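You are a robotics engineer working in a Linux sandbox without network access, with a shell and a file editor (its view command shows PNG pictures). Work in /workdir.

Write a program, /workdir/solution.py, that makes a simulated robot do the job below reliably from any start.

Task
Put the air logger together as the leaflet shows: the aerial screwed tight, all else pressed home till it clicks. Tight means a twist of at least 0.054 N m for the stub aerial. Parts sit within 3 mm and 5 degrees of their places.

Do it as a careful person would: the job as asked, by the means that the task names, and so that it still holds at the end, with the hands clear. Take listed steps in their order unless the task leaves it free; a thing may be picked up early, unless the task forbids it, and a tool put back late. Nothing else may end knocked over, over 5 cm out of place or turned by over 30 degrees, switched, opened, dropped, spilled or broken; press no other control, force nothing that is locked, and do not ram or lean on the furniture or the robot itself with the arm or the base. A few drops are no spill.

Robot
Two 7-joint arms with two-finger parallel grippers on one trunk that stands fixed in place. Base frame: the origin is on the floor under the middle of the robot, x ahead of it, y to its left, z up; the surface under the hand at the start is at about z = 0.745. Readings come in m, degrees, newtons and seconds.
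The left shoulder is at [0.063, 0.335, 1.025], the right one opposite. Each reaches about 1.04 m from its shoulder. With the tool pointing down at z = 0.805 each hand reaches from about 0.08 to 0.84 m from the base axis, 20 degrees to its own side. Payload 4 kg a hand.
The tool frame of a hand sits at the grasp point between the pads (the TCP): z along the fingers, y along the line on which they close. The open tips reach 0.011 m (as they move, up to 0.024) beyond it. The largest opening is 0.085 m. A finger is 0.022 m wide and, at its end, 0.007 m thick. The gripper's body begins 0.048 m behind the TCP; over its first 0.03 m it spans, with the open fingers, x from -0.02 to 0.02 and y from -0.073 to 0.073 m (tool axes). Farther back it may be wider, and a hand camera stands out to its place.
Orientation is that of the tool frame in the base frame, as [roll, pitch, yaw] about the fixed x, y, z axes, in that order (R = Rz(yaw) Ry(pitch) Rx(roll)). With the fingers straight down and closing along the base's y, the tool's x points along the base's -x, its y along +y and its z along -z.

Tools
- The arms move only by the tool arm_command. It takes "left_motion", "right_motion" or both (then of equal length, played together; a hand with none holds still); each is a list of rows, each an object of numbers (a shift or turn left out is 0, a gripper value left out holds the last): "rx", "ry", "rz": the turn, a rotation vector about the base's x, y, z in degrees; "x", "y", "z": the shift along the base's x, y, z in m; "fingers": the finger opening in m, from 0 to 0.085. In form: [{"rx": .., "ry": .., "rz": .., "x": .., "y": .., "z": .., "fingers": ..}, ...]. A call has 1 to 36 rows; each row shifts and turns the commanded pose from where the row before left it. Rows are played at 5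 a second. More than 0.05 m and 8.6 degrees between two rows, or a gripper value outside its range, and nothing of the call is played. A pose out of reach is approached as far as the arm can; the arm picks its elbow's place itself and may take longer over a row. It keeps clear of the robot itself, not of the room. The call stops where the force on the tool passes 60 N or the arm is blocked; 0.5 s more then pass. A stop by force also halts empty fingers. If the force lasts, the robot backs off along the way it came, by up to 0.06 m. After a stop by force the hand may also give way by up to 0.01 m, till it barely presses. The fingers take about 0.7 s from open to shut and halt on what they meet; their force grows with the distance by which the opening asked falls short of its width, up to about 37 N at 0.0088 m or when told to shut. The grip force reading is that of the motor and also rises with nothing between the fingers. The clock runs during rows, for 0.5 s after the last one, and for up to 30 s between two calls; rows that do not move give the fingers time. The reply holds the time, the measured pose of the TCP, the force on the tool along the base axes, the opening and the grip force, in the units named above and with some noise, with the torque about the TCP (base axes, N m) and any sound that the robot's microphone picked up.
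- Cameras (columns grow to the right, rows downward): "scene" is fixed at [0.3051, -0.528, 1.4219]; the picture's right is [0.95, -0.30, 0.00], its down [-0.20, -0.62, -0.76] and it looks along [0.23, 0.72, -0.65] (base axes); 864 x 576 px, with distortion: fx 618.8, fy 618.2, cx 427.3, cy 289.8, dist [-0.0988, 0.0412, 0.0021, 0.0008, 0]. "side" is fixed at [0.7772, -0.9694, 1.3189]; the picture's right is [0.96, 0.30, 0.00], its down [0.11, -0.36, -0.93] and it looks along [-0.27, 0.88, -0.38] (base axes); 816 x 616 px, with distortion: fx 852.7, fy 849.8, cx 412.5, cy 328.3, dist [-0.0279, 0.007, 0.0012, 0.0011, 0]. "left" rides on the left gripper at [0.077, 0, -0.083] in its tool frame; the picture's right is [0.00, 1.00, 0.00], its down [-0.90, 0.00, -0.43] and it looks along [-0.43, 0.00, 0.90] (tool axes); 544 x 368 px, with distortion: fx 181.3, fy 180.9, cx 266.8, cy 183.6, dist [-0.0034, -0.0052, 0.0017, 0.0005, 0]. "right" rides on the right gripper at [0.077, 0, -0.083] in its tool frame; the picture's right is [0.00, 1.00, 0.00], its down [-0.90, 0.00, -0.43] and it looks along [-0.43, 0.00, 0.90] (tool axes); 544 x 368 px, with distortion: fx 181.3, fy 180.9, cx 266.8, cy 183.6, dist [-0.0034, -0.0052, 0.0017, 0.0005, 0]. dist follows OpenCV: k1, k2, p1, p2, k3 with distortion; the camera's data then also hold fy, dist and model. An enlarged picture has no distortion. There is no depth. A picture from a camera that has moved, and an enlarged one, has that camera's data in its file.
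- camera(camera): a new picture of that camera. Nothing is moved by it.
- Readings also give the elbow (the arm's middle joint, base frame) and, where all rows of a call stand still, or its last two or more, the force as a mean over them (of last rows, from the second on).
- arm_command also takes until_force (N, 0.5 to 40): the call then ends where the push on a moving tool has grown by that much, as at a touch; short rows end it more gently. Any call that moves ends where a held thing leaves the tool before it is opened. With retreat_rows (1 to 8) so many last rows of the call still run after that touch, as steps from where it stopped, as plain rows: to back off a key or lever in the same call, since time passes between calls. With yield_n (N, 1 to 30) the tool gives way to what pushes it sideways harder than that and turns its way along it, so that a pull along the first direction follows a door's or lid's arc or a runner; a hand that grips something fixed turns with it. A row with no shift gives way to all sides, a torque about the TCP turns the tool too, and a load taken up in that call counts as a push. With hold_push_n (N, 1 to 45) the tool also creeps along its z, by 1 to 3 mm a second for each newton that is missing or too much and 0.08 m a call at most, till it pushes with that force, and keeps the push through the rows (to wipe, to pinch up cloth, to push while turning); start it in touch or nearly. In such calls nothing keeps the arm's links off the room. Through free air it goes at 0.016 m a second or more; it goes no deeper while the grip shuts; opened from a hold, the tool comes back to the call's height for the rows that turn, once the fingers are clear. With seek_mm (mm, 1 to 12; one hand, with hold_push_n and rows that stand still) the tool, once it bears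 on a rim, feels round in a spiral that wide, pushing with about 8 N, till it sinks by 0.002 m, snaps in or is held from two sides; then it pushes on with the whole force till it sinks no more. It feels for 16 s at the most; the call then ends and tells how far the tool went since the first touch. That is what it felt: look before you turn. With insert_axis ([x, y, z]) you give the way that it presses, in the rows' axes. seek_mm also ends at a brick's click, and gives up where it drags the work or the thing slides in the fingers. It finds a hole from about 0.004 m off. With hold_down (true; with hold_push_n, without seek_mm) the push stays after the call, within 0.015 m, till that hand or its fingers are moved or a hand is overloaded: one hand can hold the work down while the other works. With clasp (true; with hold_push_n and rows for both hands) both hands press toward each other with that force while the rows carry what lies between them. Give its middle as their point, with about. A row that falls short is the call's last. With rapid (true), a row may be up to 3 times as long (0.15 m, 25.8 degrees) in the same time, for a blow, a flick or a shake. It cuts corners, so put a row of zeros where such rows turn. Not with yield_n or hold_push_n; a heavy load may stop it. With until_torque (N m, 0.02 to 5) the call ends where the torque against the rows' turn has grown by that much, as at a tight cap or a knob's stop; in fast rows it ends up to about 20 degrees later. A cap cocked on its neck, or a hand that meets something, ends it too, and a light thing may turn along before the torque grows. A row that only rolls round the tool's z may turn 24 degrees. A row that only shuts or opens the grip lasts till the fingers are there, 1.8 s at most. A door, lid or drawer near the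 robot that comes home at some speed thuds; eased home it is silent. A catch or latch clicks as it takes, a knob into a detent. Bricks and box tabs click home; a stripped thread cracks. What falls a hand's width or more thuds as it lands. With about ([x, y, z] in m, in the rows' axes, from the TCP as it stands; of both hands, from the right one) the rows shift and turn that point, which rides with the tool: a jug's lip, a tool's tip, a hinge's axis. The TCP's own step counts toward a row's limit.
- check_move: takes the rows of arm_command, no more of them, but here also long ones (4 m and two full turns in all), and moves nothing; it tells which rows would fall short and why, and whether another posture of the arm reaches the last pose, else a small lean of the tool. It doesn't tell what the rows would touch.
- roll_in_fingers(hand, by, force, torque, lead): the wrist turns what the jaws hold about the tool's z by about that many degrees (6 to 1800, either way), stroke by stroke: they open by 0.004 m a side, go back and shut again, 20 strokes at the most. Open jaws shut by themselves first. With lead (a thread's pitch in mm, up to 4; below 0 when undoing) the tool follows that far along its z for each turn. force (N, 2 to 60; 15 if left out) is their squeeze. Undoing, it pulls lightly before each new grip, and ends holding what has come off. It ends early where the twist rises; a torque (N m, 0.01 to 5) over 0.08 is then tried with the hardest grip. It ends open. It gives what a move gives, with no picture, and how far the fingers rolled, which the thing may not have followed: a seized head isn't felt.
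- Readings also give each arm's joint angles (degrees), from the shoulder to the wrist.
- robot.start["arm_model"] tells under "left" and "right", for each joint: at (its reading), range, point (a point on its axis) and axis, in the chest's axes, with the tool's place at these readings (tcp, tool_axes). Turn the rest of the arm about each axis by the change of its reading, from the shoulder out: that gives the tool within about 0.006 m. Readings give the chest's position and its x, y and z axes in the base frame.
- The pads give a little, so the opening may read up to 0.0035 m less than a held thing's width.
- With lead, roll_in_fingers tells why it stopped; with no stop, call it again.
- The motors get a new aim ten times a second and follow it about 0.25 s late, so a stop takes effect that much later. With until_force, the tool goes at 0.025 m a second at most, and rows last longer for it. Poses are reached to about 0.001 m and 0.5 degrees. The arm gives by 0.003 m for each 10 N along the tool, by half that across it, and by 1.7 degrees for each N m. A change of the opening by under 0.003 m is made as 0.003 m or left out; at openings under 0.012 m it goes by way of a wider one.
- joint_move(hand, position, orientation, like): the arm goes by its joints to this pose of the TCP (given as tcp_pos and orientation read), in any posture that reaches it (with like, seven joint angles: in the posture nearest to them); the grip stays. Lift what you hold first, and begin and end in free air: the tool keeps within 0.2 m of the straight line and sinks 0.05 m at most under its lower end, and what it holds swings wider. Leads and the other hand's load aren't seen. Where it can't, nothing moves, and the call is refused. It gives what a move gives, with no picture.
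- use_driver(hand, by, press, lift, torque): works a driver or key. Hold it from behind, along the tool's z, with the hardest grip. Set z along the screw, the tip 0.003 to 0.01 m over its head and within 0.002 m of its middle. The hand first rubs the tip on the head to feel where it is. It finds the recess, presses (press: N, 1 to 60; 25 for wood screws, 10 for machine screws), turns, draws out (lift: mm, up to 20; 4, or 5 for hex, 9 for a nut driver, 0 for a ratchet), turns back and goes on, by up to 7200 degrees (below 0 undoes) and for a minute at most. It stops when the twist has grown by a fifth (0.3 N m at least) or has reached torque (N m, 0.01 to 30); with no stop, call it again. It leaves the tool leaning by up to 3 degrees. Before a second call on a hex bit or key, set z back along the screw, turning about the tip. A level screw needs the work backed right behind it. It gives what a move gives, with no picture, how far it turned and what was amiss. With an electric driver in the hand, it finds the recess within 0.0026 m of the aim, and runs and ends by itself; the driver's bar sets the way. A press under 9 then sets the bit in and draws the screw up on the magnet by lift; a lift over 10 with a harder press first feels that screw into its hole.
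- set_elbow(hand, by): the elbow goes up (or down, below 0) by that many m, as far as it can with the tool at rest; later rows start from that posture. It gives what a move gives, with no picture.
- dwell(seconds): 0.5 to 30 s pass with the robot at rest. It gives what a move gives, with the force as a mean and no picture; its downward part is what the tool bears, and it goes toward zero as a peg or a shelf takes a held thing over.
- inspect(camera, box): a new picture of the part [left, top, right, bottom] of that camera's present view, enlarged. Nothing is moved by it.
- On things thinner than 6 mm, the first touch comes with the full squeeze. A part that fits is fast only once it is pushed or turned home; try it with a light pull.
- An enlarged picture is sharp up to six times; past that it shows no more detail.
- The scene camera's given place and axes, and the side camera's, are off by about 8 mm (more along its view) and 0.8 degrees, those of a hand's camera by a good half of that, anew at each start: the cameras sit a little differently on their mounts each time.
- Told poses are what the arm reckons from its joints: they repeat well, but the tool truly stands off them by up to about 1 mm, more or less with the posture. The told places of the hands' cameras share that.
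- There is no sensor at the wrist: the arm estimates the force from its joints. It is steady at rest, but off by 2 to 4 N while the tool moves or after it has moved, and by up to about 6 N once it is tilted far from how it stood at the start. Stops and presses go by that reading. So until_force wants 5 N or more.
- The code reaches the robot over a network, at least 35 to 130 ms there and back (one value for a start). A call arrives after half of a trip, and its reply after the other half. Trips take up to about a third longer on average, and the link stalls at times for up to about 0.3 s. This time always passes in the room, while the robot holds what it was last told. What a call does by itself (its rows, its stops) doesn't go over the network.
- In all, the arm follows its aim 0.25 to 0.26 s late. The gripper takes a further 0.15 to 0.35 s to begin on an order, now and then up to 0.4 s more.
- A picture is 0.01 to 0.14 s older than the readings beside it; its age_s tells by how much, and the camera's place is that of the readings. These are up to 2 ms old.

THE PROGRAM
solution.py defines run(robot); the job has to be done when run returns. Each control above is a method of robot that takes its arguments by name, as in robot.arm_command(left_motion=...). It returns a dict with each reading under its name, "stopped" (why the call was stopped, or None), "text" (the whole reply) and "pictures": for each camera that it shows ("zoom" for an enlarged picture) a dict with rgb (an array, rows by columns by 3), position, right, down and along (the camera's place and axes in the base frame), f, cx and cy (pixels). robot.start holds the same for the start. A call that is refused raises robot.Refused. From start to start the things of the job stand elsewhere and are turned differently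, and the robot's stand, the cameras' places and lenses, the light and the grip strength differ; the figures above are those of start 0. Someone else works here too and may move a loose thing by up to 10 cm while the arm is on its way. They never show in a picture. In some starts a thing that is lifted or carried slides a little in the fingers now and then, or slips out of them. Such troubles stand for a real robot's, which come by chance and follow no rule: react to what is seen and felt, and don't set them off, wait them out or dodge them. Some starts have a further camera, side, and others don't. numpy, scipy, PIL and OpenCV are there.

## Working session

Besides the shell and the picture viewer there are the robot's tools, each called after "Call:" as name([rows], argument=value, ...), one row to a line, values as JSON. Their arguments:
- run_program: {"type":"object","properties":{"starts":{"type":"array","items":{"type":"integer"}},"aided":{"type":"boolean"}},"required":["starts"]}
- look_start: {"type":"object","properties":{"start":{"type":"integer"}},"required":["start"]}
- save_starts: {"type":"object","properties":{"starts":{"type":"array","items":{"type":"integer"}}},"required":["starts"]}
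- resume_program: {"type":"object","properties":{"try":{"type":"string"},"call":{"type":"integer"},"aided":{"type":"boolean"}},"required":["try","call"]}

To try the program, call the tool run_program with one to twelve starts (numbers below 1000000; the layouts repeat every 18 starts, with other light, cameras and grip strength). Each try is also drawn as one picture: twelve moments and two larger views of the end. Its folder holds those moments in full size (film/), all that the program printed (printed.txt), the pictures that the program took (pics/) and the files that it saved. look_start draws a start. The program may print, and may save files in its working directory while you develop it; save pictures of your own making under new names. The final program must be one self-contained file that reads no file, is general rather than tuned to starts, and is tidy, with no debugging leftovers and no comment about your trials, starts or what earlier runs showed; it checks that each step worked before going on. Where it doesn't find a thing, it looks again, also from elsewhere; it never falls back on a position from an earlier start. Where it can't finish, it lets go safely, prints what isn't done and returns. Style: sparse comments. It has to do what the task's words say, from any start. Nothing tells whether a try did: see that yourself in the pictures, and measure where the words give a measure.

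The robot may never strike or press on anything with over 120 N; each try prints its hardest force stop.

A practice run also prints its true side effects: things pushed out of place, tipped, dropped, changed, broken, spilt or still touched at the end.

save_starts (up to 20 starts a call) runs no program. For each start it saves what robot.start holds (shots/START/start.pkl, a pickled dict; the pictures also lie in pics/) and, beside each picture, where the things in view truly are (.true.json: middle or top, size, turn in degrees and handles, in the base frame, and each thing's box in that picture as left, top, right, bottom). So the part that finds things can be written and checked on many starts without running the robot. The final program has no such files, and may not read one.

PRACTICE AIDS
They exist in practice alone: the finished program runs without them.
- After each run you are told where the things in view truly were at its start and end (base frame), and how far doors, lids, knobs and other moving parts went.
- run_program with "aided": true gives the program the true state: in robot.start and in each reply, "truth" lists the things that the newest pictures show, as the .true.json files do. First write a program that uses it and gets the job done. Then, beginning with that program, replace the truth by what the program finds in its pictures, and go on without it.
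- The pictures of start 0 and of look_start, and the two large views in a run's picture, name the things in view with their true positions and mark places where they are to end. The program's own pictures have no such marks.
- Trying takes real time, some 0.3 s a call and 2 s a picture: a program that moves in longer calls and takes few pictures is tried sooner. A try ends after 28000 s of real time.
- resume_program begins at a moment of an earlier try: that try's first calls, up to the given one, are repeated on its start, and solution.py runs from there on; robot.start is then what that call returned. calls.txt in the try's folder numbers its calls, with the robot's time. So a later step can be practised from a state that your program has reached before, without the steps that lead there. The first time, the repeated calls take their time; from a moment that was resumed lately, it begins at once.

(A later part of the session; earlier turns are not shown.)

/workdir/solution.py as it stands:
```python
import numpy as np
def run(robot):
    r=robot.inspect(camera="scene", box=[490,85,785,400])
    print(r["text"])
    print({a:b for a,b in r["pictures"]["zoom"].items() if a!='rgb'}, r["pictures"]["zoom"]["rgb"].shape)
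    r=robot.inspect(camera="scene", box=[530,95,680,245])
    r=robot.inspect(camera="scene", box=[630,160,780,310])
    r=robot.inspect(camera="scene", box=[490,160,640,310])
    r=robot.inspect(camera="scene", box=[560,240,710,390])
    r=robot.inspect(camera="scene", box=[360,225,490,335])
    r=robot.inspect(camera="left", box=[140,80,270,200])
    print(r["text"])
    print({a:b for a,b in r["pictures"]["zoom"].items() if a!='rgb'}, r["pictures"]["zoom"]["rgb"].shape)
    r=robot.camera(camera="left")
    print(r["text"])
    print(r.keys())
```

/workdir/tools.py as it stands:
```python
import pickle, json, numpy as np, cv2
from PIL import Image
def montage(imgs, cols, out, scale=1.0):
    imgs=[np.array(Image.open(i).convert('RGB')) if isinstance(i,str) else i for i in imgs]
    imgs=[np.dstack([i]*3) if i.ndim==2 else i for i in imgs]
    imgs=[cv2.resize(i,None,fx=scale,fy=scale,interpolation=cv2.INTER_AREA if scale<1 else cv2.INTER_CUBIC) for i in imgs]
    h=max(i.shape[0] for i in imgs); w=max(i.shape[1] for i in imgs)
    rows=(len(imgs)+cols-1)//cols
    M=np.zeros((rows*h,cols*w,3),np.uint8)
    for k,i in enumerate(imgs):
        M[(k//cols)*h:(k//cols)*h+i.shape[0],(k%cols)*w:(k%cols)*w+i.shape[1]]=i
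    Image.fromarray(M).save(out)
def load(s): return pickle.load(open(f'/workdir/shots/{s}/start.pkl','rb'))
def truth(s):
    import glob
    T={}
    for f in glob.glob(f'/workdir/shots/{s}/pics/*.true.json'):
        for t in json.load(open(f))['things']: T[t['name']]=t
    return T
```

View /workdir/pics/m.png

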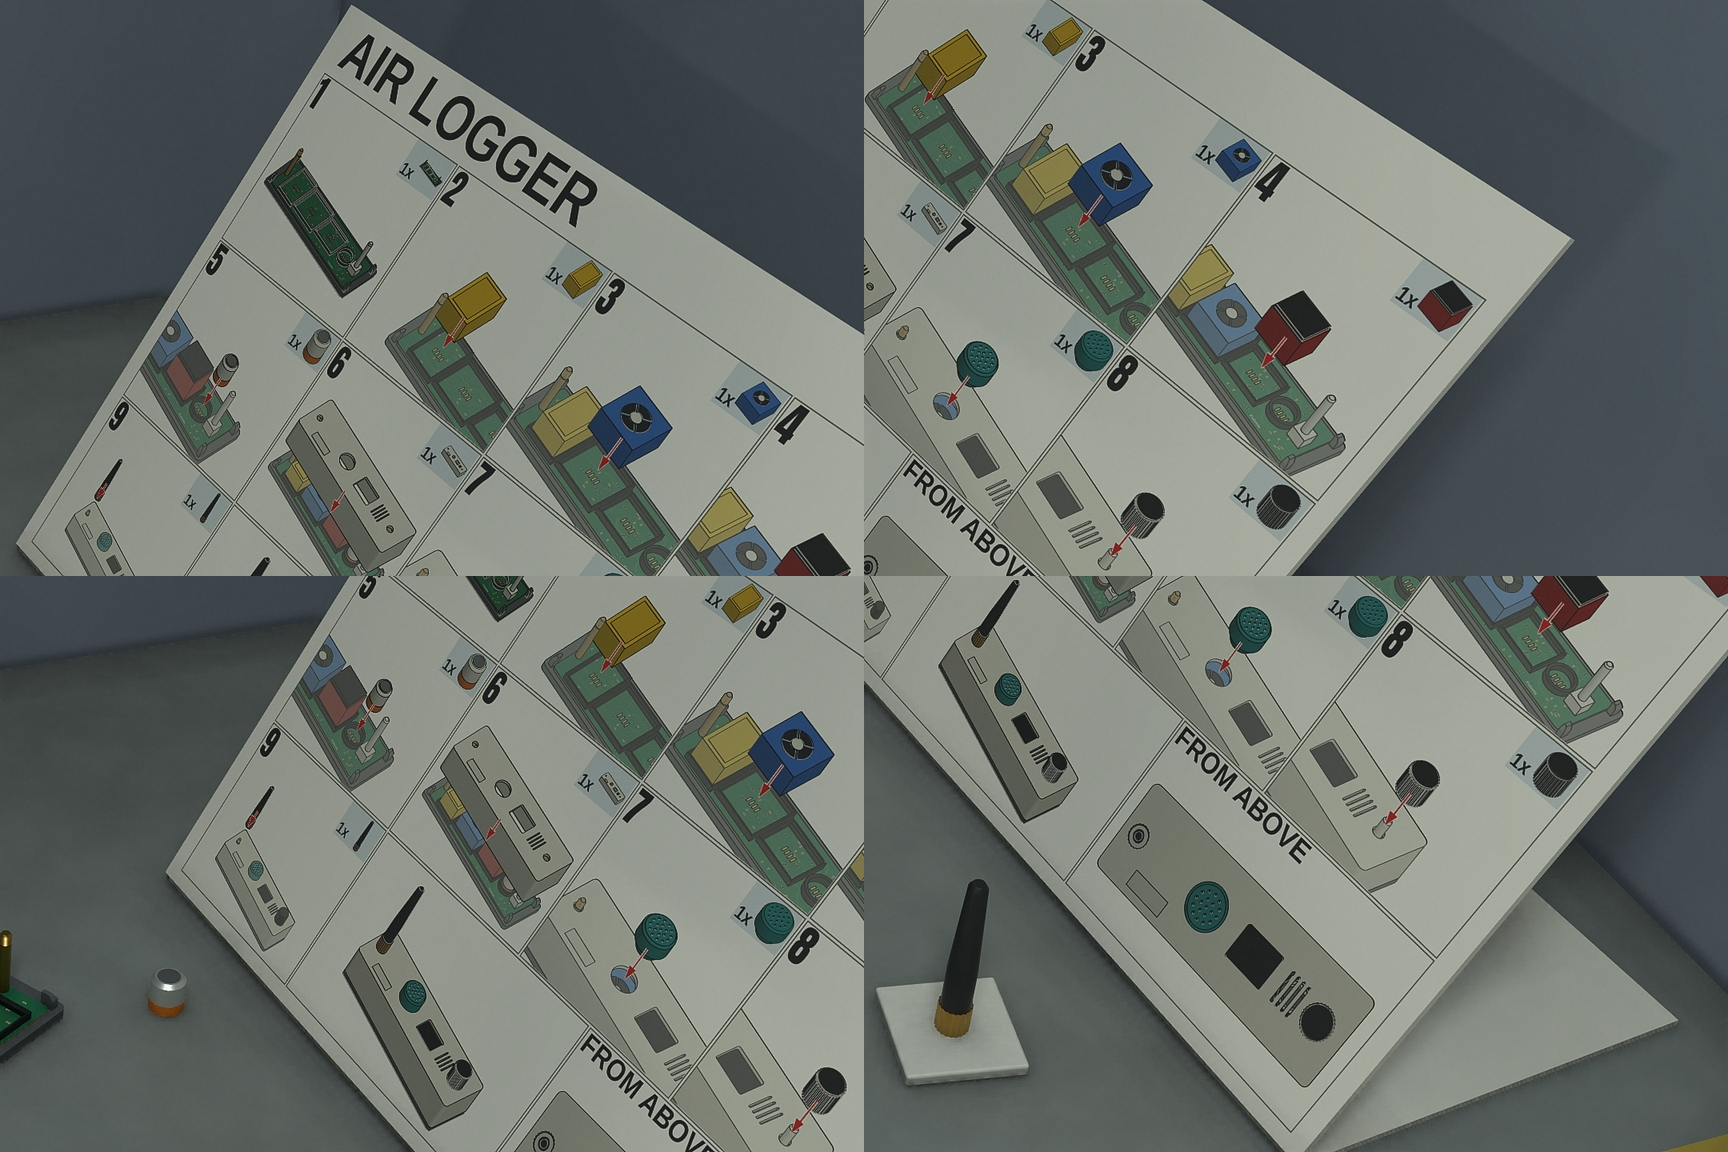

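View /workdir/pics/m1.png

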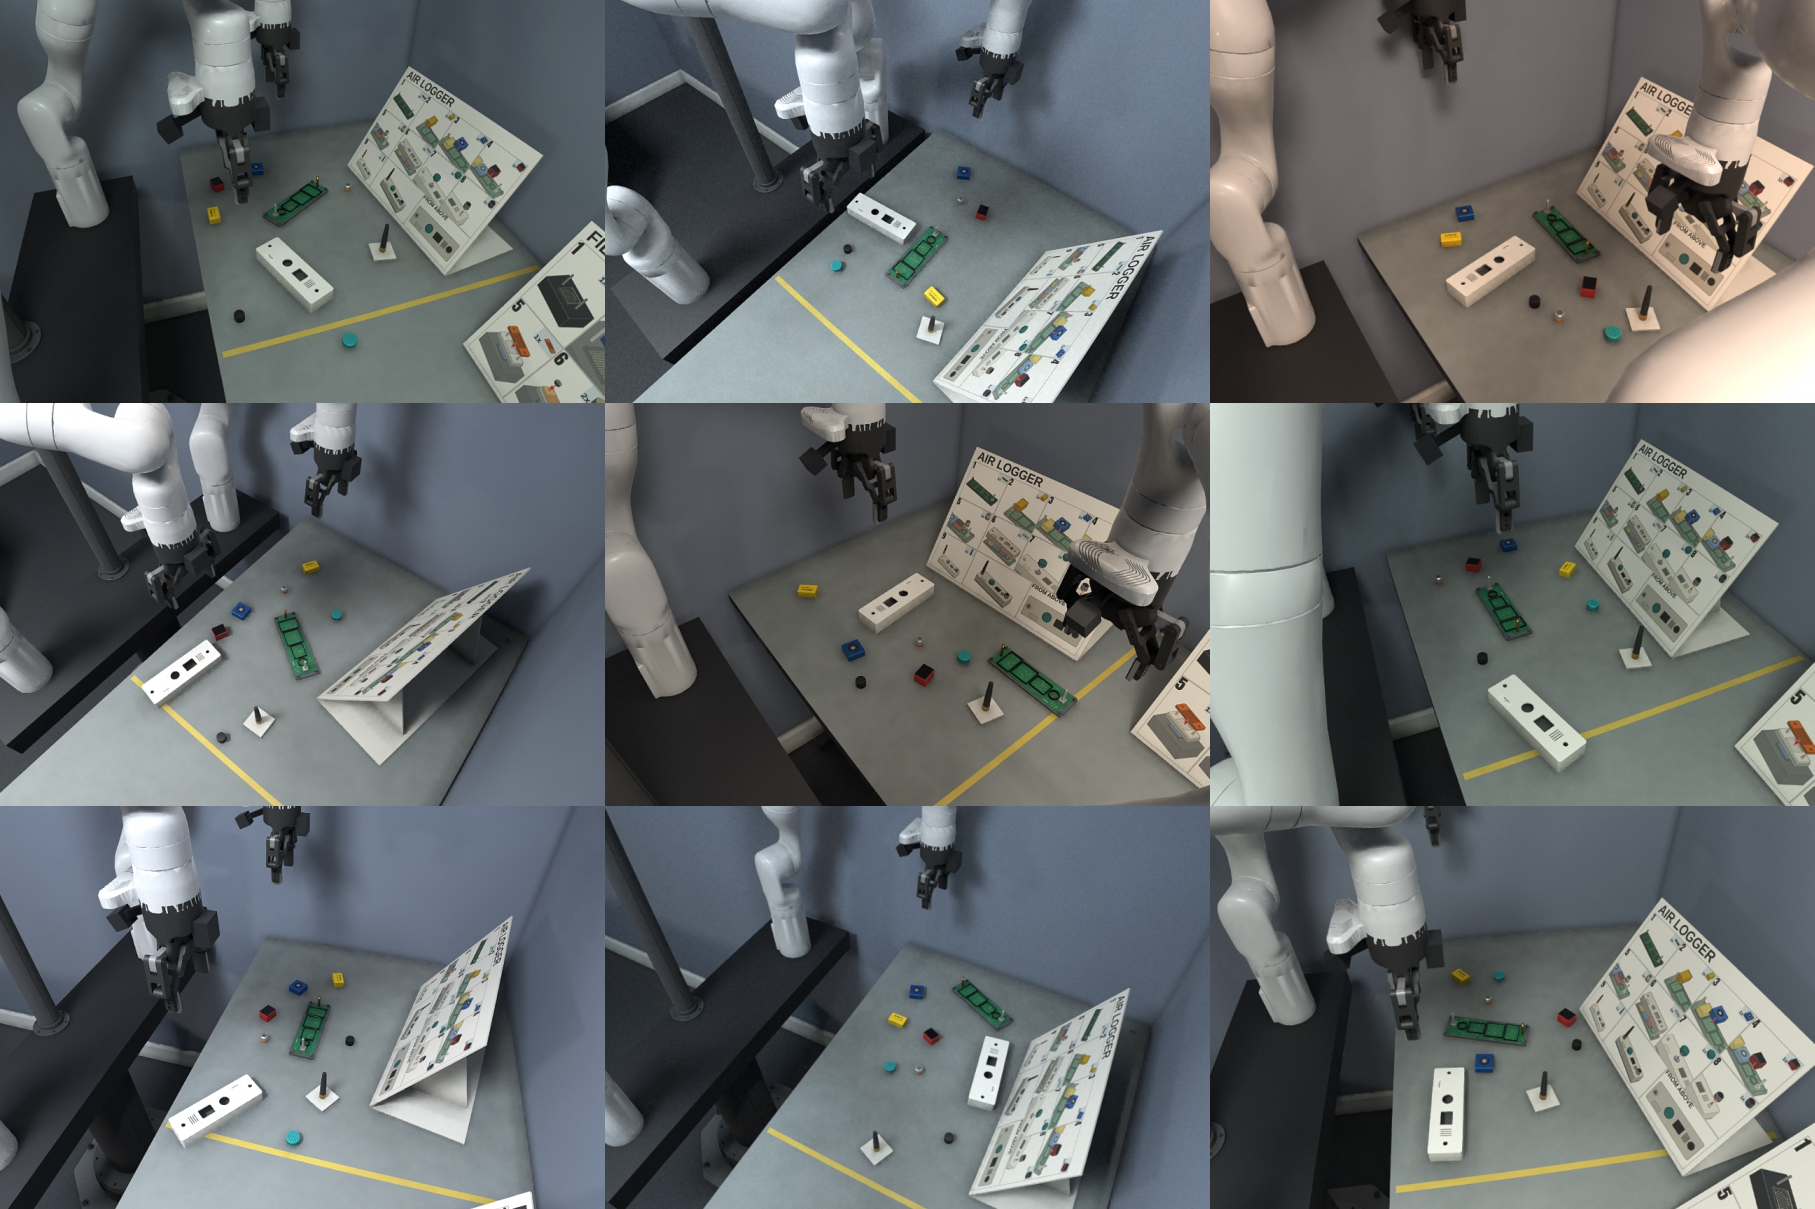

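View /workdir/pics/m2.png

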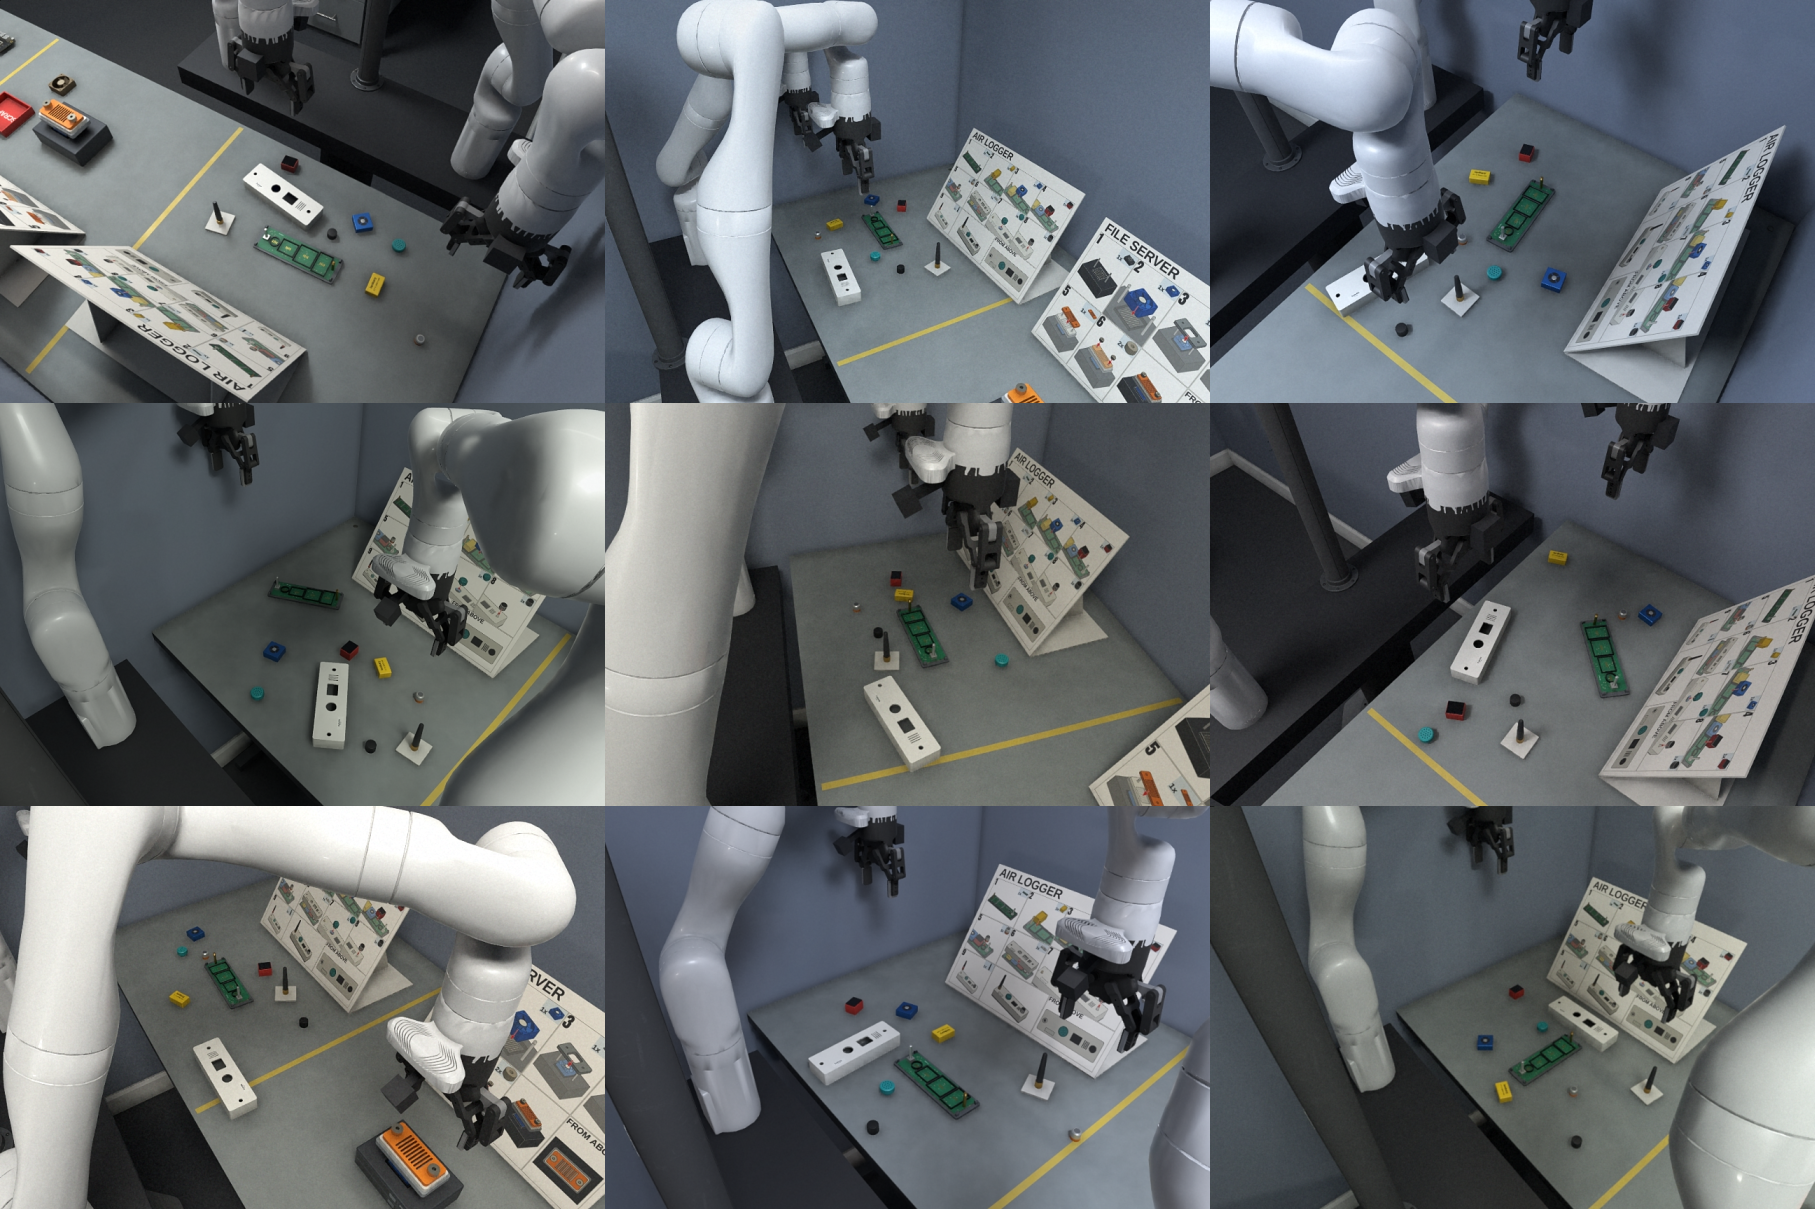

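```bash
cd /workdir; python3 -c "
from tools import *
names=['logger base','battery pack','dust sensor','display module','gas sensor','logger cover','inlet cap','menu knob','stub aerial','air logger leaflet']
for s in range(18):
    S=load(s); T=truth(s)
    print('%2d'%s,' | '.join('%5.2f %5.2f %4d'%(T[n]['centre'][0],T[n]['centre'][1],T[n]['yaw']) if n in T else '   --           ' for n in names))
for s in range(18):
    S=load(s); T=truth(s)
    print(s,S['left_tcp_pos'],S['right_tcp_pos'],S['left_joint angles'],S['pictures']['scene']['position'],'side' in S['pictures'], T['logger base']['foot_top_z'],T['logger base']['size'], [round(S['pictures'][c]['f'],1) for c in ('left','right','scene')],S['pictures']['left']['rgb'].shape, S['pictures']['left'].get('dist'), S['pictures']['left'].get('model'))
    print('    ',[ (n,t['centre']) for n,t in T.items() if n not in names+['aerial holder']])
"
```

```text
 0  0.55  0.22 -149 |  0.35  0.23   -1 |  0.48  0.38  -11 |  0.37  0.34  -75 |  0.69  0.23 -111 |  0.47  0.00  -68 |  0.52 -0.17 -155 |  0.35 -0.06 -173 |  0.68  0.01   80 |  0.84  0.13  -84
 1  0.43  0.08   90 |  0.53  0.01   81 |  0.37  0.37  -59 |  0.49  0.28  -75 |  0.42  0.28 -120 |  0.29  0.10    6 |  0.30 -0.07  -20 |  0.29 -0.02  177 |  0.56 -0.05  111 |    --           
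 2  0.61  0.25   84 |  0.40  0.36 -115 |  0.47  0.42   71 |  0.55  0.10 -138 |  0.46  0.07   53 |  0.42  0.23 -169 |  0.51 -0.01 -168 |  0.45  0.13 -166 |  0.58 -0.01   59 |  0.80  0.13  -96
 3  0.50  0.12  -33 |  0.38  0.34  -29 |  0.33  0.11 -174 |  0.34  0.03 -113 |  0.37  0.23   40 |  0.35 -0.10   81 |  0.53  0.25  -75 |  0.52 -0.15  147 |  0.56 -0.08   92 |  0.76  0.23 -101
 4  0.61 -0.10  -86 |  0.39  0.38   48 |  0.38  0.17  -98 |  0.45  0.03 -163 |  0.50  0.11  -26 |  0.53  0.22 -173 |  0.54  0.02 -171 |  0.35  0.09 -109 |  0.49 -0.09   78 |    --           
 5  0.44  0.16   93 |  0.64  0.24  -50 |  0.54  0.40   87 |  0.43  0.34  -35 |  0.34  0.31   14 |  0.39 -0.13  -73 |  0.62  0.10 -166 |  0.36  0.04  157 |  0.63 -0.06   77 |    --           
 6  0.57  0.14  -91 |  0.60  0.34 -161 |  0.50  0.28   68 |  0.46  0.16   64 |  0.47  0.08  -50 |  0.44 -0.13 -127 |  0.60 -0.15  -99 |  0.67  0.13   31 |  0.64 -0.04   57 |    --           
 7  0.63  0.36  -26 |  0.46  0.21  -90 |  0.46  0.32   21 |  0.56  0.20  155 |  0.58  0.10  -82 |  0.72  0.17   99 |  0.51  0.08    7 |  0.71 -0.02   24 |  0.59 -0.11   67 |    --           
 8  0.49  0.20  162 |  0.45  0.38 -142 |  0.48  0.11  -99 |  0.67  0.20  127 |  0.51  0.29  131 |  0.40  0.00  -96 |  0.54  0.36  -79 |  0.67  0.13 -171 |  0.58  0.01  101 |    --           
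 9  0.47  0.11  -86 |  0.45  0.28   96 |  0.34  0.19   43 |  0.29 -0.02  -81 |  0.50  0.40  138 |  0.38  0.02   82 |  0.35  0.28  -81 |  0.40  0.15   98 |  0.49 -0.06  103 |  0.73  0.02  -88
10  0.53  0.22   88 |  0.42  0.30  -80 |  0.57  0.38   40 |  0.64  0.30 -121 |  0.36  0.27   52 |  0.35  0.07  -96 |  0.47  0.11   64 |  0.50  0.03  160 |  0.59 -0.00  106 |    --           
11  0.48  0.19  -85 |  0.35  0.21  -63 |  0.62  0.10  104 |  0.40  0.33  -72 |  0.43  0.07   75 |  0.36 -0.09   73 |  0.52  0.04 -178 |  0.46 -0.14 -167 |  0.50 -0.03   88 |  0.79  0.21  -87
12  0.58  0.34  120 |  0.54  0.06  -33 |  0.41  0.25  -72 |  0.52  0.14    5 |  0.54 -0.04  101 |  0.40  0.07   40 |  0.31  0.19   66 |  0.38 -0.04  -18 |  0.44 -0.10   96 |  0.80  0.08  -94
13  0.45  0.11  -86 |  0.45  0.24   68 |  0.57  0.19 -152 |  0.45  0.31   72 |  0.33  0.23  139 |  0.35 -0.10  -75 |  0.59 -0.00  -60 |  0.36  0.14  -19 |  0.37  0.06   76 |  0.73  0.21  -87
14  0.53  0.19  -44 |  0.31  0.36  -67 |  0.56  0.34  -10 |  0.39 -0.08 -150 |  0.51  0.30  -74 |  0.33  0.06  108 |  0.38 -0.15    3 |  0.46  0.00  150 |  0.51 -0.05   93 |  0.75  0.19  -89
15  0.52  0.17  -94 |  0.40  0.17 -157 |  0.54  0.39 -172 |  0.62  0.15  -24 |  0.52  0.29  146 |  0.38 -0.09   88 |  0.47  0.33  177 |  0.60 -0.05  143 |  0.62  0.06   58 |    --           
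16  0.38  0.17   90 |  0.48  0.26   89 |  0.47  0.37   24 |  0.39  0.45   22 |  0.48 -0.07   78 |  0.31  0.32    3 |  0.30  0.20   42 |  0.23  0.15  -70 |  0.52  0.04  113 |  0.72  0.20  -90
17  0.39  0.12 -180 |  0.25  0.10  157 |  0.31  0.24  -39 |  0.48  0.34 -178 |  0.37  0.01  177 |  0.53  0.15  -88 |  0.44  0.20 -140 |  0.29 -0.07  -63 |  0.49 -0.08   83 |  0.69  0.14  -89
0 [0.5308, 0.3344, 1.007] [0.3756, -0.02, 1.0371] [29.7, 28.6, 48.3, 84.6, -21.5, 76.4, -160.0] [ 0.3051 -0.528   1.4219] True [0.745, 0.791] [0.18, 0.058, 0.046] [181.3, 181.3, 618.8] (368, 544, 3) [-0.0034 -0.0052  0.0017  0.0005  0.    ] radial
     []
1 [0.3958, 0.373, 1.0109] [0.373, -0.0489, 1.0836] [-128.8, -39.5, -77.7, 104.8, -38.6, 86.1, -122.3] [ 0.6829 -0.2879  1.5363] True [0.745, 0.791] [0.18, 0.058, 0.046] [181.3, 181.3, 521.9] (368, 544, 3) [-0.0034 -0.0052  0.0017  0.0005  0.    ] radial
     []
2 [0.4388, 0.4203, 1.0923] [0.5364, -0.0842, 0.9917] [35.9, 16.3, 66.6, 87.8, -15.1, 85.6, -149.1] [ 0.0783 -0.3489  1.3983] True [0.745, 0.791] [0.18, 0.058, 0.046] [181.3, 181.3, 701.0] (368, 544, 3) [-0.0034 -0.0052  0.0017  0.0005  0.    ] radial
     [('steel thumb nut', [0.495, -0.458, 0.849]), ('fan guard', [0.495, -0.5, 0.839]), ('dust filter', [0.495, -0.5, 0.831])]
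3 [0.4466, 0.3093, 1.0369] [0.3754, -0.0223, 1.0218] [-36.0, 18.7, -52.5, 93.6, 15.4, 75.2, 161.0] [ 0.8173 -0.264   1.6077] True [0.745, 0.791] [0.18, 0.058, 0.046] [181.3, 181.3, 597.1] (368, 544, 3) [-0.0034 -0.0052  0.0017  0.0005  0.    ] radial
     []
4 [0.4249, 0.1752, 1.0757] [0.484, -0.2472, 1.0686] [-1.4, 14.4, -31.7, 86.7, 7.6, 81.1, 149.4] [ 0.0707 -0.3934  1.4958] True [0.745, 0.791] [0.18, 0.058, 0.046] [181.3, 181.3, 701.0] (368, 544, 3) [-0.0034 -0.0052  0.0017  0.0005  0.    ] radial
     [('steel thumb nut', [0.495, -0.542, 0.849]), ('fan guard', [0.495, -0.5, 0.839]), ('dust filter', [0.495, -0.5, 0.831]), ('fan shroud', [0.495, -0.5, 0.822]), ('file server', [0.495, -0.5, 0.797])]
5 [0.365, 0.4031, 1.0454] [0.3759, 0.0035, 1.075] [-129.5, -36.7, -71.0, 103.6, -34.5, 89.9, -117.2] [ 0.195  -0.5608  1.385 ] True [0.745, 0.791] [0.18, 0.058, 0.046] [181.3, 181.3, 668.6] (368, 544, 3) [-0.0034 -0.0052  0.0017  0.0005  0.    ] radial
     []
6 [0.465, 0.2814, 1.0748] [0.4412, -0.1299, 1.0797] [-32.4, 21.8, -57.0, 84.4, 18.3, 83.5, 155.1] [ 0.7056 -0.5425  1.4709] True [0.745, 0.791] [0.18, 0.058, 0.046] [181.3, 181.3, 606.3] (368, 544, 3) [-0.0034 -0.0052  0.0017  0.0005  0.    ] radial
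     [('steel thumb nut', [0.595, -0.458, 0.849])]
7 [0.4649, 0.4035, 1.0133] [0.4908, -0.5314, 1.0137] [16.2, 17.4, 35.6, 94.8, -10.6, 71.2, -158.4] [ 0.8401 -0.4727  1.6955] True [0.745, 0.791] [0.18, 0.058, 0.046] [181.3, 181.3, 701.0] (368, 544, 3) [-0.0034 -0.0052  0.0017  0.0005  0.    ] radial
     [('steel thumb nut', [0.595, -0.458, 0.849]), ('fan guard', [0.595, -0.5, 0.839]), ('dust filter', [0.595, -0.5, 0.831]), ('fan shroud', [0.595, -0.5, 0.822]), ('new fan', [0.595, -0.5, 0.807]), ('file server', [0.595, -0.5, 0.797])]
8 [0.4243, 0.4428, 1.0915] [0.3762, -0.0002, 1.0276] [5.9, 9.7, 28.4, 88.4, -4.6, 83.1, -157.3] [ 0.4464 -0.4766  1.4886] True [0.745, 0.791] [0.18, 0.058, 0.046] [181.3, 181.3, 660.8] (368, 544, 3) [-0.0034 -0.0052  0.0017  0.0005  0.    ] radial
     []
9 [0.4726, 0.4121, 1.0486] [0.3756, 0.0066, 1.0521] [32.6, 23.7, 65.1, 88.8, -21.6, 81.4, -146.0] [0.8206 0.3398 1.6133] True [0.745, 0.791] [0.18, 0.058, 0.046] [181.3, 181.3, 677.1] (368, 544, 3) [-0.0034 -0.0052  0.0017  0.0005  0.    ] radial
     []
10 [0.3768, 0.3915, 1.003] [0.3755, -0.0231, 1.0758] [-130.3, -38.9, -76.3, 108.1, -37.9, 84.2, -117.8] [ 0.0767 -0.8514  1.565 ] True [0.745, 0.791] [0.18, 0.058, 0.046] [181.3, 181.3, 701.0] (368, 544, 3) [-0.0034 -0.0052  0.0017  0.0005  0.    ] radial
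     []
11 [0.4767, 0.2612, 1.0729] [0.5322, -0.1088, 0.9865] [-28.4, 24.6, -57.9, 82.1, 20.8, 84.5, 151.0] [ 0.8203 -0.3125  1.5452] True [0.745, 0.791] [0.18, 0.058, 0.046] [181.3, 181.3, 701.0] (368, 544, 3) [-0.0034 -0.0052  0.0017  0.0005  0.    ] radial
     [('steel thumb nut', [0.495, -0.458, 0.849]), ('fan guard', [0.495, -0.5, 0.839]), ('dust filter', [0.495, -0.5, 0.831]), ('fan shroud', [0.495, -0.5, 0.822]), ('file server', [0.495, -0.5, 0.797])]
12 [0.4655, 0.4198, 1.0926] [0.4583, -0.0344, 0.9902] [8.9, 14.6, 29.0, 82.4, -7.1, 84.7, -160.1] [-0.0134 -0.2827  1.5197] True [0.745, 0.791] [0.18, 0.058, 0.046] [181.3, 181.3, 667.5] (368, 544, 3) [-0.0034 -0.0052  0.0017  0.0005  0.    ] radial
     [('steel thumb nut', [0.495, -0.458, 0.849])]
13 [0.4955, 0.3838, 0.9944] [0.4496, -0.0945, 1.0841] [21.3, 23.2, 41.1, 92.2, -15.9, 70.6, -157.2] [ 0.2528 -0.5586  1.4303] True [0.745, 0.791] [0.18, 0.058, 0.046] [181.3, 181.3, 662.6] (368, 544, 3) [-0.0034 -0.0052  0.0017  0.0005  0.    ] radial
     [('steel thumb nut', [0.445, -0.458, 0.849])]
14 [0.4544, 0.2979, 1.077] [0.3757, -0.0144, 1.0574] [-29.8, 16.9, -46.4, 86.3, 12.4, 82.2, 162.8] [ 0.6957 -0.3259  1.5469] True [0.745, 0.791] [0.18, 0.058, 0.046] [181.3, 181.3, 669.4] (368, 544, 3) [-0.0034 -0.0052  0.0017  0.0005  0.    ] radial
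     []
15 [0.2925, 0.3553, 1.0084] [0.5079, -0.4893, 1.0331] [-98.4, -26.5, -60.7, 119.5, -23.7, 75.5, -133.2] [ 0.1885 -0.6795  1.5302] True [0.745, 0.791] [0.18, 0.058, 0.046] [181.3, 181.3, 701.0] (368, 544, 3) [-0.0034 -0.0052  0.0017  0.0005  0.    ] radial
     [('steel thumb nut', [0.545, -0.408, 0.849]), ('fan guard', [0.545, -0.45, 0.839]), ('dust filter', [0.545, -0.45, 0.831]), ('fan shroud', [0.545, -0.45, 0.822]), ('new fan', [0.545, -0.45, 0.807]), ('file server', [0.545, -0.45, 0.797])]
16 [0.4949, 0.4902, 0.9991] [0.4554, -0.063, 0.9825] [13.4, 29.4, 53.5, 87.2, -24.0, 75.6, -137.4] [-0.0605 -0.3222  1.3906] True [0.745, 0.791] [0.18, 0.058, 0.046] [181.3, 181.3, 701.0] (368, 544, 3) [-0.0034 -0.0052  0.0017  0.0005  0.    ] radial
     [('steel thumb nut', [0.445, -0.358, 0.849]), ('fan guard', [0.445, -0.4, 0.839]), ('dust filter', [0.445, -0.4, 0.831]), ('fan shroud', [0.445, -0.4, 0.822]), ('file server', [0.445, -0.4, 0.797])]
17 [0.4643, 0.4222, 1.0917] [0.4583, -0.0397, 0.9829] [3.0, 14.0, 21.3, 82.5, -5.1, 84.3, -161.7] [-0.0603 -0.3062  1.4342] True [0.745, 0.791] [0.18, 0.058, 0.046] [181.3, 181.3, 580.9] (368, 544, 3) [-0.0034 -0.0052  0.0017  0.0005  0.    ] radial
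     [('steel thumb nut', [0.445, -0.458, 0.849])]
```

```bash
cd /workdir; python3 -c "
from tools import *
montage([load(s)['pictures']['left']['rgb'] for s in range(18)],4,'pics/m1.png',0.85)
"
```

```text
(no output)
```

View /workdir/pics/m1.png

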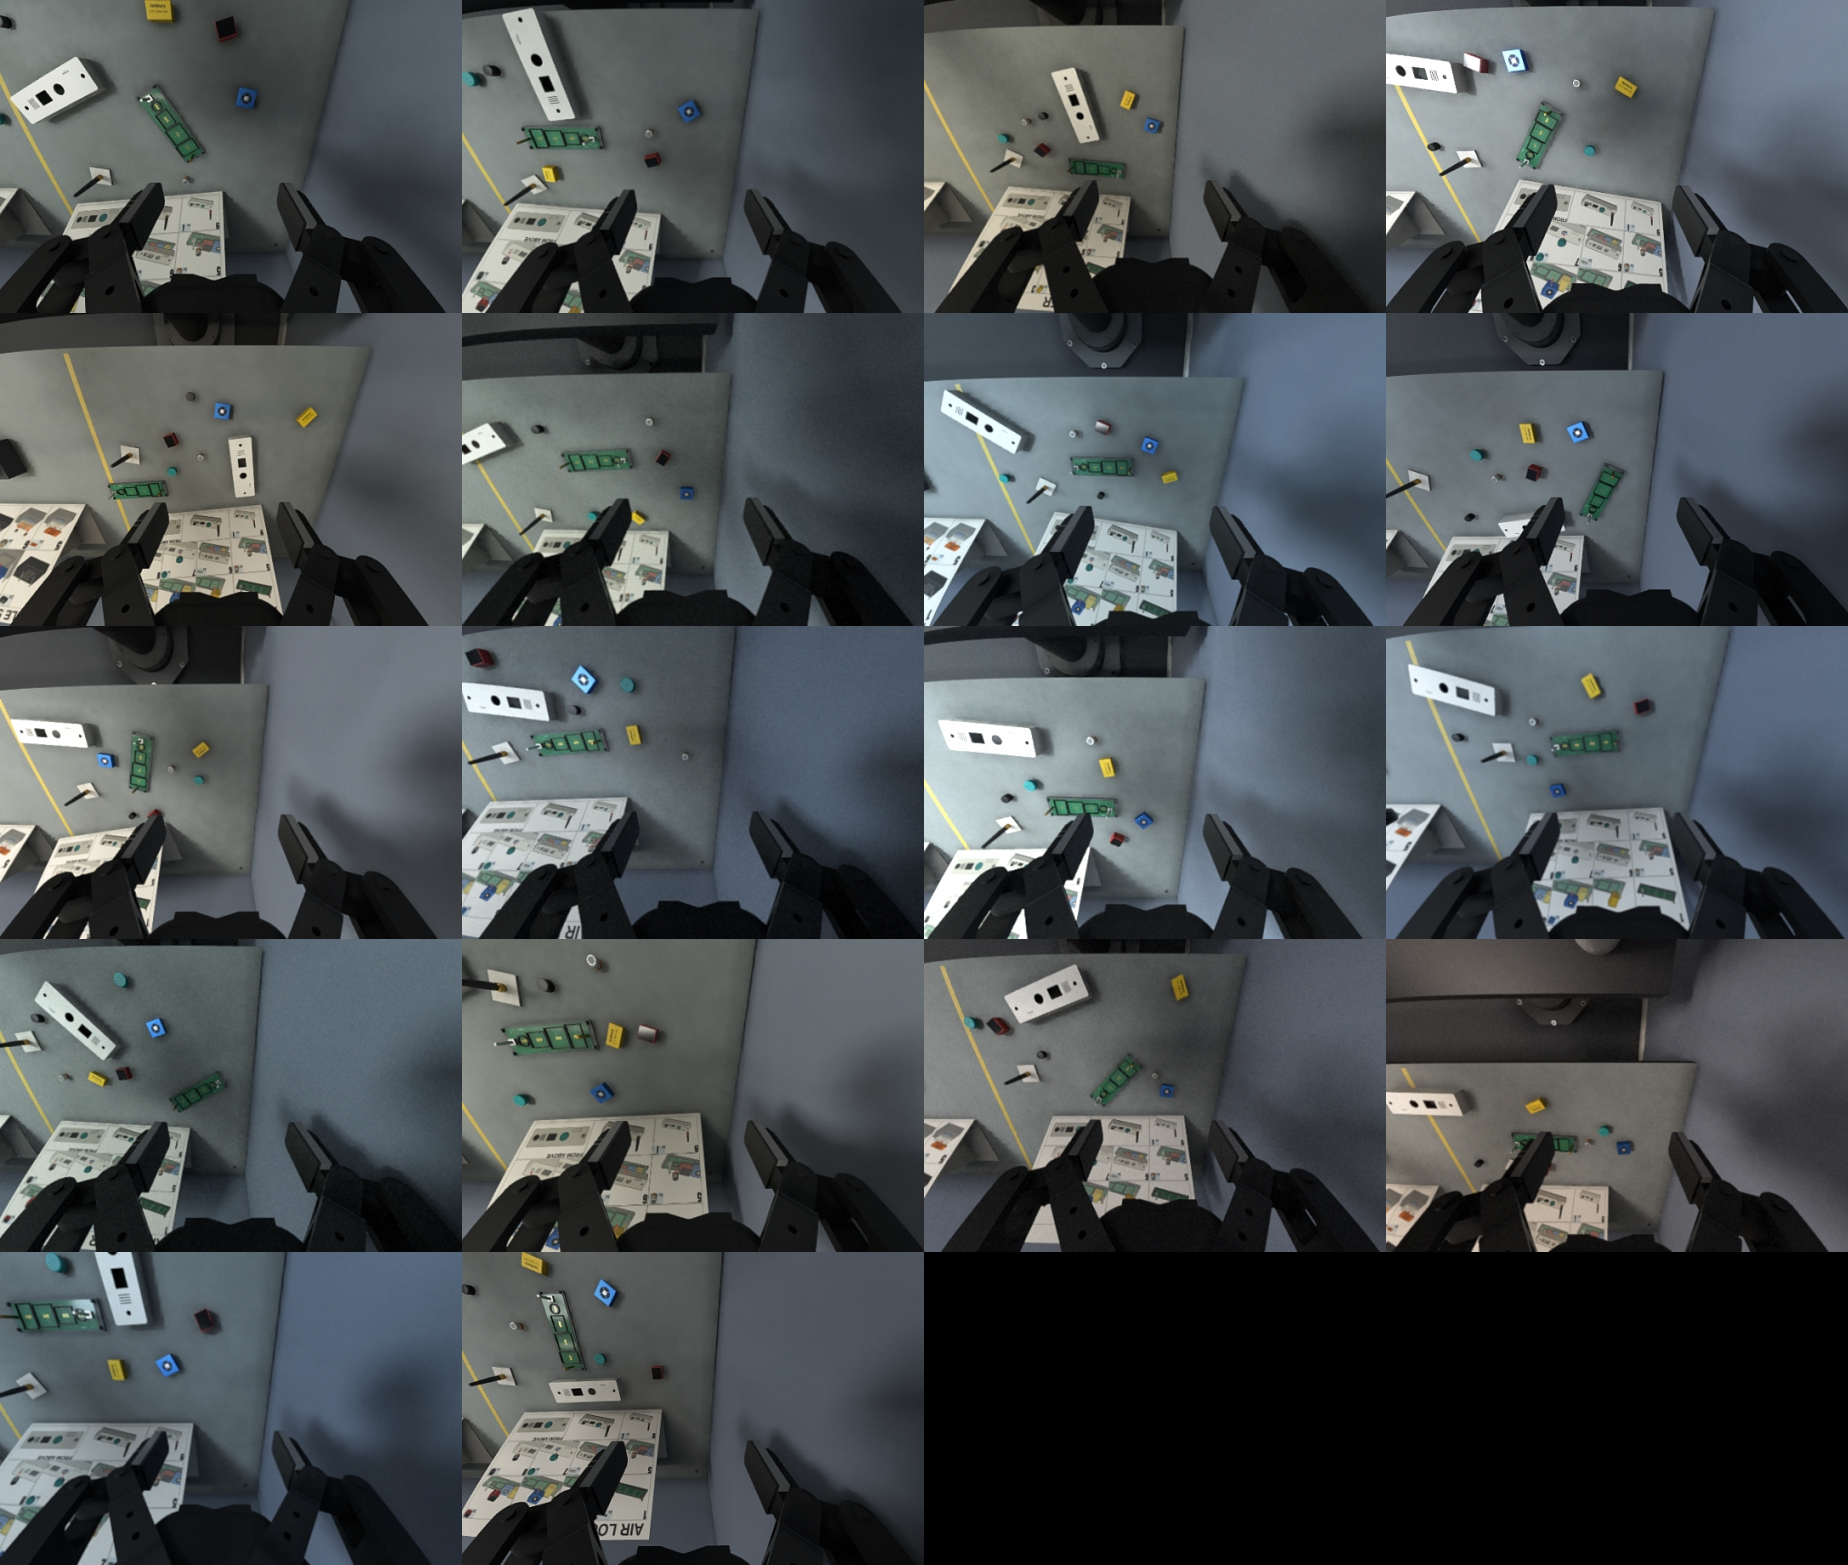

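```bash
cd /workdir; mkdir -p exp; cat > exp/lib0.py <<'E'
import numpy as np, pickle, time, math
from scipy.spatial.transform import Rotation as Rot
def down(yaw):
    c,s=math.cos(math.radians(yaw)),math.sin(math.radians(yaw))
    return np.array([[c,-s,0],[s,c,0],[0,0,1]])@np.diag([-1.,1,-1])
class Bot:
    def __init__(s,robot):
        s.r=robot; s.last=dict(robot.start); s.log=[]; s.T={}
        s.note(robot.start)
    def note(s,r):
        for k,v in r.items():
            if k!='pictures': s.last[k]=v
        t=r.get('truth')
        if t:
            for x in (t['things'] if isinstance(t,dict) else t): s.T[x['name']]=x
        return r
    def pose(s,h):
        return np.array(s.last[h+'_tcp_pos']),Rot.from_euler('xyz',s.last[h+'_orientation'],degrees=True).as_matrix()
    def cmd(s,h,rows,**k):
        r=s.note(s.r.arm_command(**{h+'_motion':rows},**k)); return r
    def move(s,h,p,R=None,f=None,step=0.04,turn=8,pad=0,**k):
        p0,R0=s.pose(h)
        rv=np.zeros(3) if R is None else Rot.from_matrix(R@R0.T).as_rotvec(degrees=True)
        d=np.array(p)-p0
        n=max(1,math.ceil(np.linalg.norm(d)/step),math.ceil(np.linalg.norm(rv)/turn))
        row=dict(zip(['x','y','z','rx','ry','rz'],map(float,np.r_[d,rv]/n)))
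        if f is not None: row['fingers']=f
        rows=[row]*n+[{}]*pad
        while rows:
            r=s.cmd(h,rows[:36],**k); rows=rows[36:]
            if r['stopped']: print('STOP',r['stopped']); break
        return r
    def cam(s,h):
        p,R=s.pose(h)
        return p+R@[0.077,0,-0.083],R@np.array([[0,1,0],[-0.903,0,-0.43],[-0.43,0,0.903]]).T
    def zoom(s,h,X,half,tag=''):
        c,Rc=s.cam(h); q=Rc.T@(np.array(X)-c)
        u=266.8+181.3*q[0]/q[2]; v=183.6+181.3*q[1]/q[2]; a=max(31,181.3*half/q[2]); b=a*544/368
        box=[int(max(0,u-b)),int(max(0,v-a)),int(min(544,u+b)),int(min(368,v+a))]
        r=s.note(s.r.inspect(camera=h,box=box))
        s.log.append(dict(tag=tag,hand=h,pic=r['pictures']['zoom'],read={k:v for k,v in s.last.items() if k.startswith(h)},truth=dict(s.T),box=box))
        return r
    def save(s): pickle.dump(s.log,open('log.pkl','wb'))
E
cat exp/lib0.py > solution.py; cat >> solution.py <<'E'
def run(robot):
    b=Bot(robot); h='left'
    print(type(robot.start['truth']), str(robot.start['truth'])[:300])
    t=time.time()
    r=b.move('right',[0.35,-0.3,1.05],down(0)); print(time.time()-t, r['text'],r.keys(),list(r['pictures']))
    for n in ['logger base','battery pack','dust sensor','display module','gas sensor','logger cover','menu knob','inlet cap','stub aerial']:
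        c=np.array(b.T[n]['centre'])
        big=n.startswith('logger')
        z=0.88 if big or n=='stub aerial' else 0.80
        p,R=b.pose(h)
        b.move(h,[p[0],p[1],max(p[2],0.9)])
        b.move(h,[c[0]+0.01,c[1],0.9],down(0))
        t=time.time()
        r=b.move(h,[c[0]+0.01,c[1],z],down(0),pad=2)
        print(n,time.time()-t,[c[0]+0.01,c[1],z],r['left_tcp_pos'],r['left_orientation'],r['left_joint angles'],r['left_elbow'],r['left_force'],r['clock'])
        t=time.time()
        b.zoom(h,c,0.1 if big else 0.045 if n=='stub aerial' else 0.02,n)
        print(time.time()-t)
    print(robot.check_move(left_motion=[{'rz':180}])['text'])
    print(robot.check_move(left_motion=[{'rz':-180}]))
    print(robot.check_move(left_motion=[{'x':0.3}]))
    b.save()
E
```

```text
(no output)
```

Call:
run_program(starts=[0], aided=true)

```text
start 0: the program ran to its end; ended at 42 s after 40 calls; force stops 0; side effects: none; picture: runs/003_start0/film.png
truly, at the start (base frame, m): logger base middle [0.548, 0.219, 0.768], turned -149.0 degrees; battery pack middle [0.348, 0.227, 0.753], turned -1.0 degrees; dust sensor middle [0.485, 0.378, 0.753], turned -11.0 degrees; display module middle [0.374, 0.337, 0.757], turned -75.0 degrees; gas sensor middle [0.687, 0.233, 0.754], turned -111.0 degrees; logger cover middle [0.473, 0.002, 0.759], turned -68.0 degrees; inlet cap middle [0.524, -0.174, 0.753], turned -155.0 degrees; menu knob middle [0.349, -0.064, 0.753], turned -173.0 degrees; stub aerial middle [0.677, 0.012, 0.79], turned 80.0 degrees; air logger leaflet middle [0.844, 0.129, 0.878], turned -84.0 degrees; aerial holder middle [0.677, 0.012, 0.752], turned -100.0 degrees
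truly, at the end (base frame, m): logger base middle [0.548, 0.219, 0.768], turned -149.0 degrees; battery pack middle [0.348, 0.227, 0.753], turned -1.0 degrees; dust sensor middle [0.485, 0.378, 0.753], turned -11.0 degrees; display module middle [0.374, 0.337, 0.757], turned -75.0 degrees; gas sensor middle [0.687, 0.233, 0.754], turned -111.0 degrees; logger cover middle [0.473, 0.002, 0.759], turned -68.0 degrees; inlet cap middle [0.524, -0.174, 0.753], turned -155.0 degrees; menu knob middle [0.349, -0.064, 0.753], turned -173.0 degrees; stub aerial middle [0.677, 0.012, 0.79], turned 80.0 degrees; aerial holder middle [0.677, 0.012, 0.752], turned -100.0 degrees; steel thumb nut middle [0.545, -0.408, 0.849], turned -90.0 degrees; fan guard middle [0.545, -0.45, 0.839], turned -90.0 degrees; dust filter middle [0.545, -0.45, 0.831], turned -90.0 degrees; fan shroud middle [0.545, -0.45, 0.822], turned -90.0 degrees; steel thumb nut middle [0.545, -0.492, 0.849], turned -90.0 degrees; new fan middle [0.545, -0.45, 0.807], turned -90.0 degrees
ft hand would fall short': 'row 1 (row 1: joint 7 at its end (1 is at the shoulder); short by 0.298 m and 0.0 degrees; no clear posture reaches the last pose from here)', 'truth': [{'name': 'logger base', 'centre': [0.548, 0.219, 0.768], 'size': [0.18, 0.058, 0.046], 'yaw': -149.0, 'tilt': 0, 'foot_top_z': [0.745, 0.791]}, {'name': 'battery pack', 'centre': [0.348, 0.227, 0.753], 'size': [0.026, 0.042, 0.017], 'yaw': -1.0, 'tilt': 0, 'foot_top_z': [0.745, 0.762]}, {'name': 'dust sensor', 'centre': [0.485, 0.378, 0.753], 'size': [0.036, 0.036, 0.016], 'yaw': -11.0, 'tilt': 0, 'foot_top_z': [0.745, 0.761]}, {'name': 'display module', 'centre': [0.374, 0.337, 0.757], 'size': [0.032, 0.026, 0.023], 'yaw': -75.0, 'tilt': 0, 'foot_top_z':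 [0.745, 0.768]}, {'name': 'gas sensor', 'centre': [0.687, 0.233, 0.754], 'size': [0.017, 0.017, 0.018], 'yaw': -111.0, 'tilt': 0, 'foot_top_z': [0.745, 0.763]}, {'name': 'logger cover', 'centre': [0.473, 0.002, 0.759], 'size': [0.18, 0.058, 0.028], 'yaw': -68.0, 'tilt': 0, 'foot_top_z': [0.745, 0.773]}, {'name': 'inlet cap', 'centre': [0.524, -0.174, 0.753], 'size': [0.027, 0.027, 0.016], 'yaw': -155.0, 'tilt': 0, 'foot_top_z': [0.745, 0.761]}, {'name': 'menu knob', 'centre': [0.349, -0.064, 0.753], 'size': [0.02, 0.02, 0.016], 'yaw': -173.0, 'tilt': 0, 'foot_top_z': [0.745, 0.761]}, {'name': 'stub aerial', 'centre': [0.677, 0.012, 0.79], 'size': [0.014, 0.014, 0.078], 'yaw': 80.0, 'tilt': 0, 'foot_top_z': [0.751, 0.829]}, {'name': 'aerial holder', 'centre': [0.677, 0.012, 0.752], 'size': [0.05, 0.05, 0.014], 'yaw': -100.0, 'tilt': 0, 'foot_top_z': [0.745, 0.759]}, {'name': 'steel thumb nut', 'centre': [0.545, -0.408, 0.849], 'size': [0.019, 0.019, 0.012], 'yaw': -90.0, 'tilt': 0, 'foot_top_z': [0.843, 0.855]}, {'name': 'fan guard', 'centre': [0.545, -0.45, 0.839], 'size': [0.104, 0.044, 0.008], 'yaw': -90.0, 'tilt': 0, 'foot_top_z': [0.835, 0.843]}, {'name': 'dust filter', 'centre': [0.545, -0.45, 0.831], 'size': [0.11, 0.051, 0.008], 'yaw': -90.0, 'tilt': 0, 'foot_top_z': [0.827, 0.835]}, {'name': 'fan shroud', 'centre': [0.545, -0.45, 0.822], 'size': [0.116, 0.058, 0.01], 'yaw': -90.0, 'tilt': 0, 'foot_top_z': [0.817, 0.827]}, {'name': 'steel thumb nut', 'centre': [0.545, -0.492, 0.849], 'size': [0.019, 0.019, 0.012], 'yaw': -90.0, 'tilt': 0, 'foot_top_z': [0.843, 0.855]}, {'name': 'new fan', 'centre': [0.545, -0.45, 0.807], 'size': [0.05, 0.05, 0.02], 'yaw': -90.0, 'tilt': 0, 'foot_top_z': [0.797, 0.817]}], 'pictures': {}}
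```

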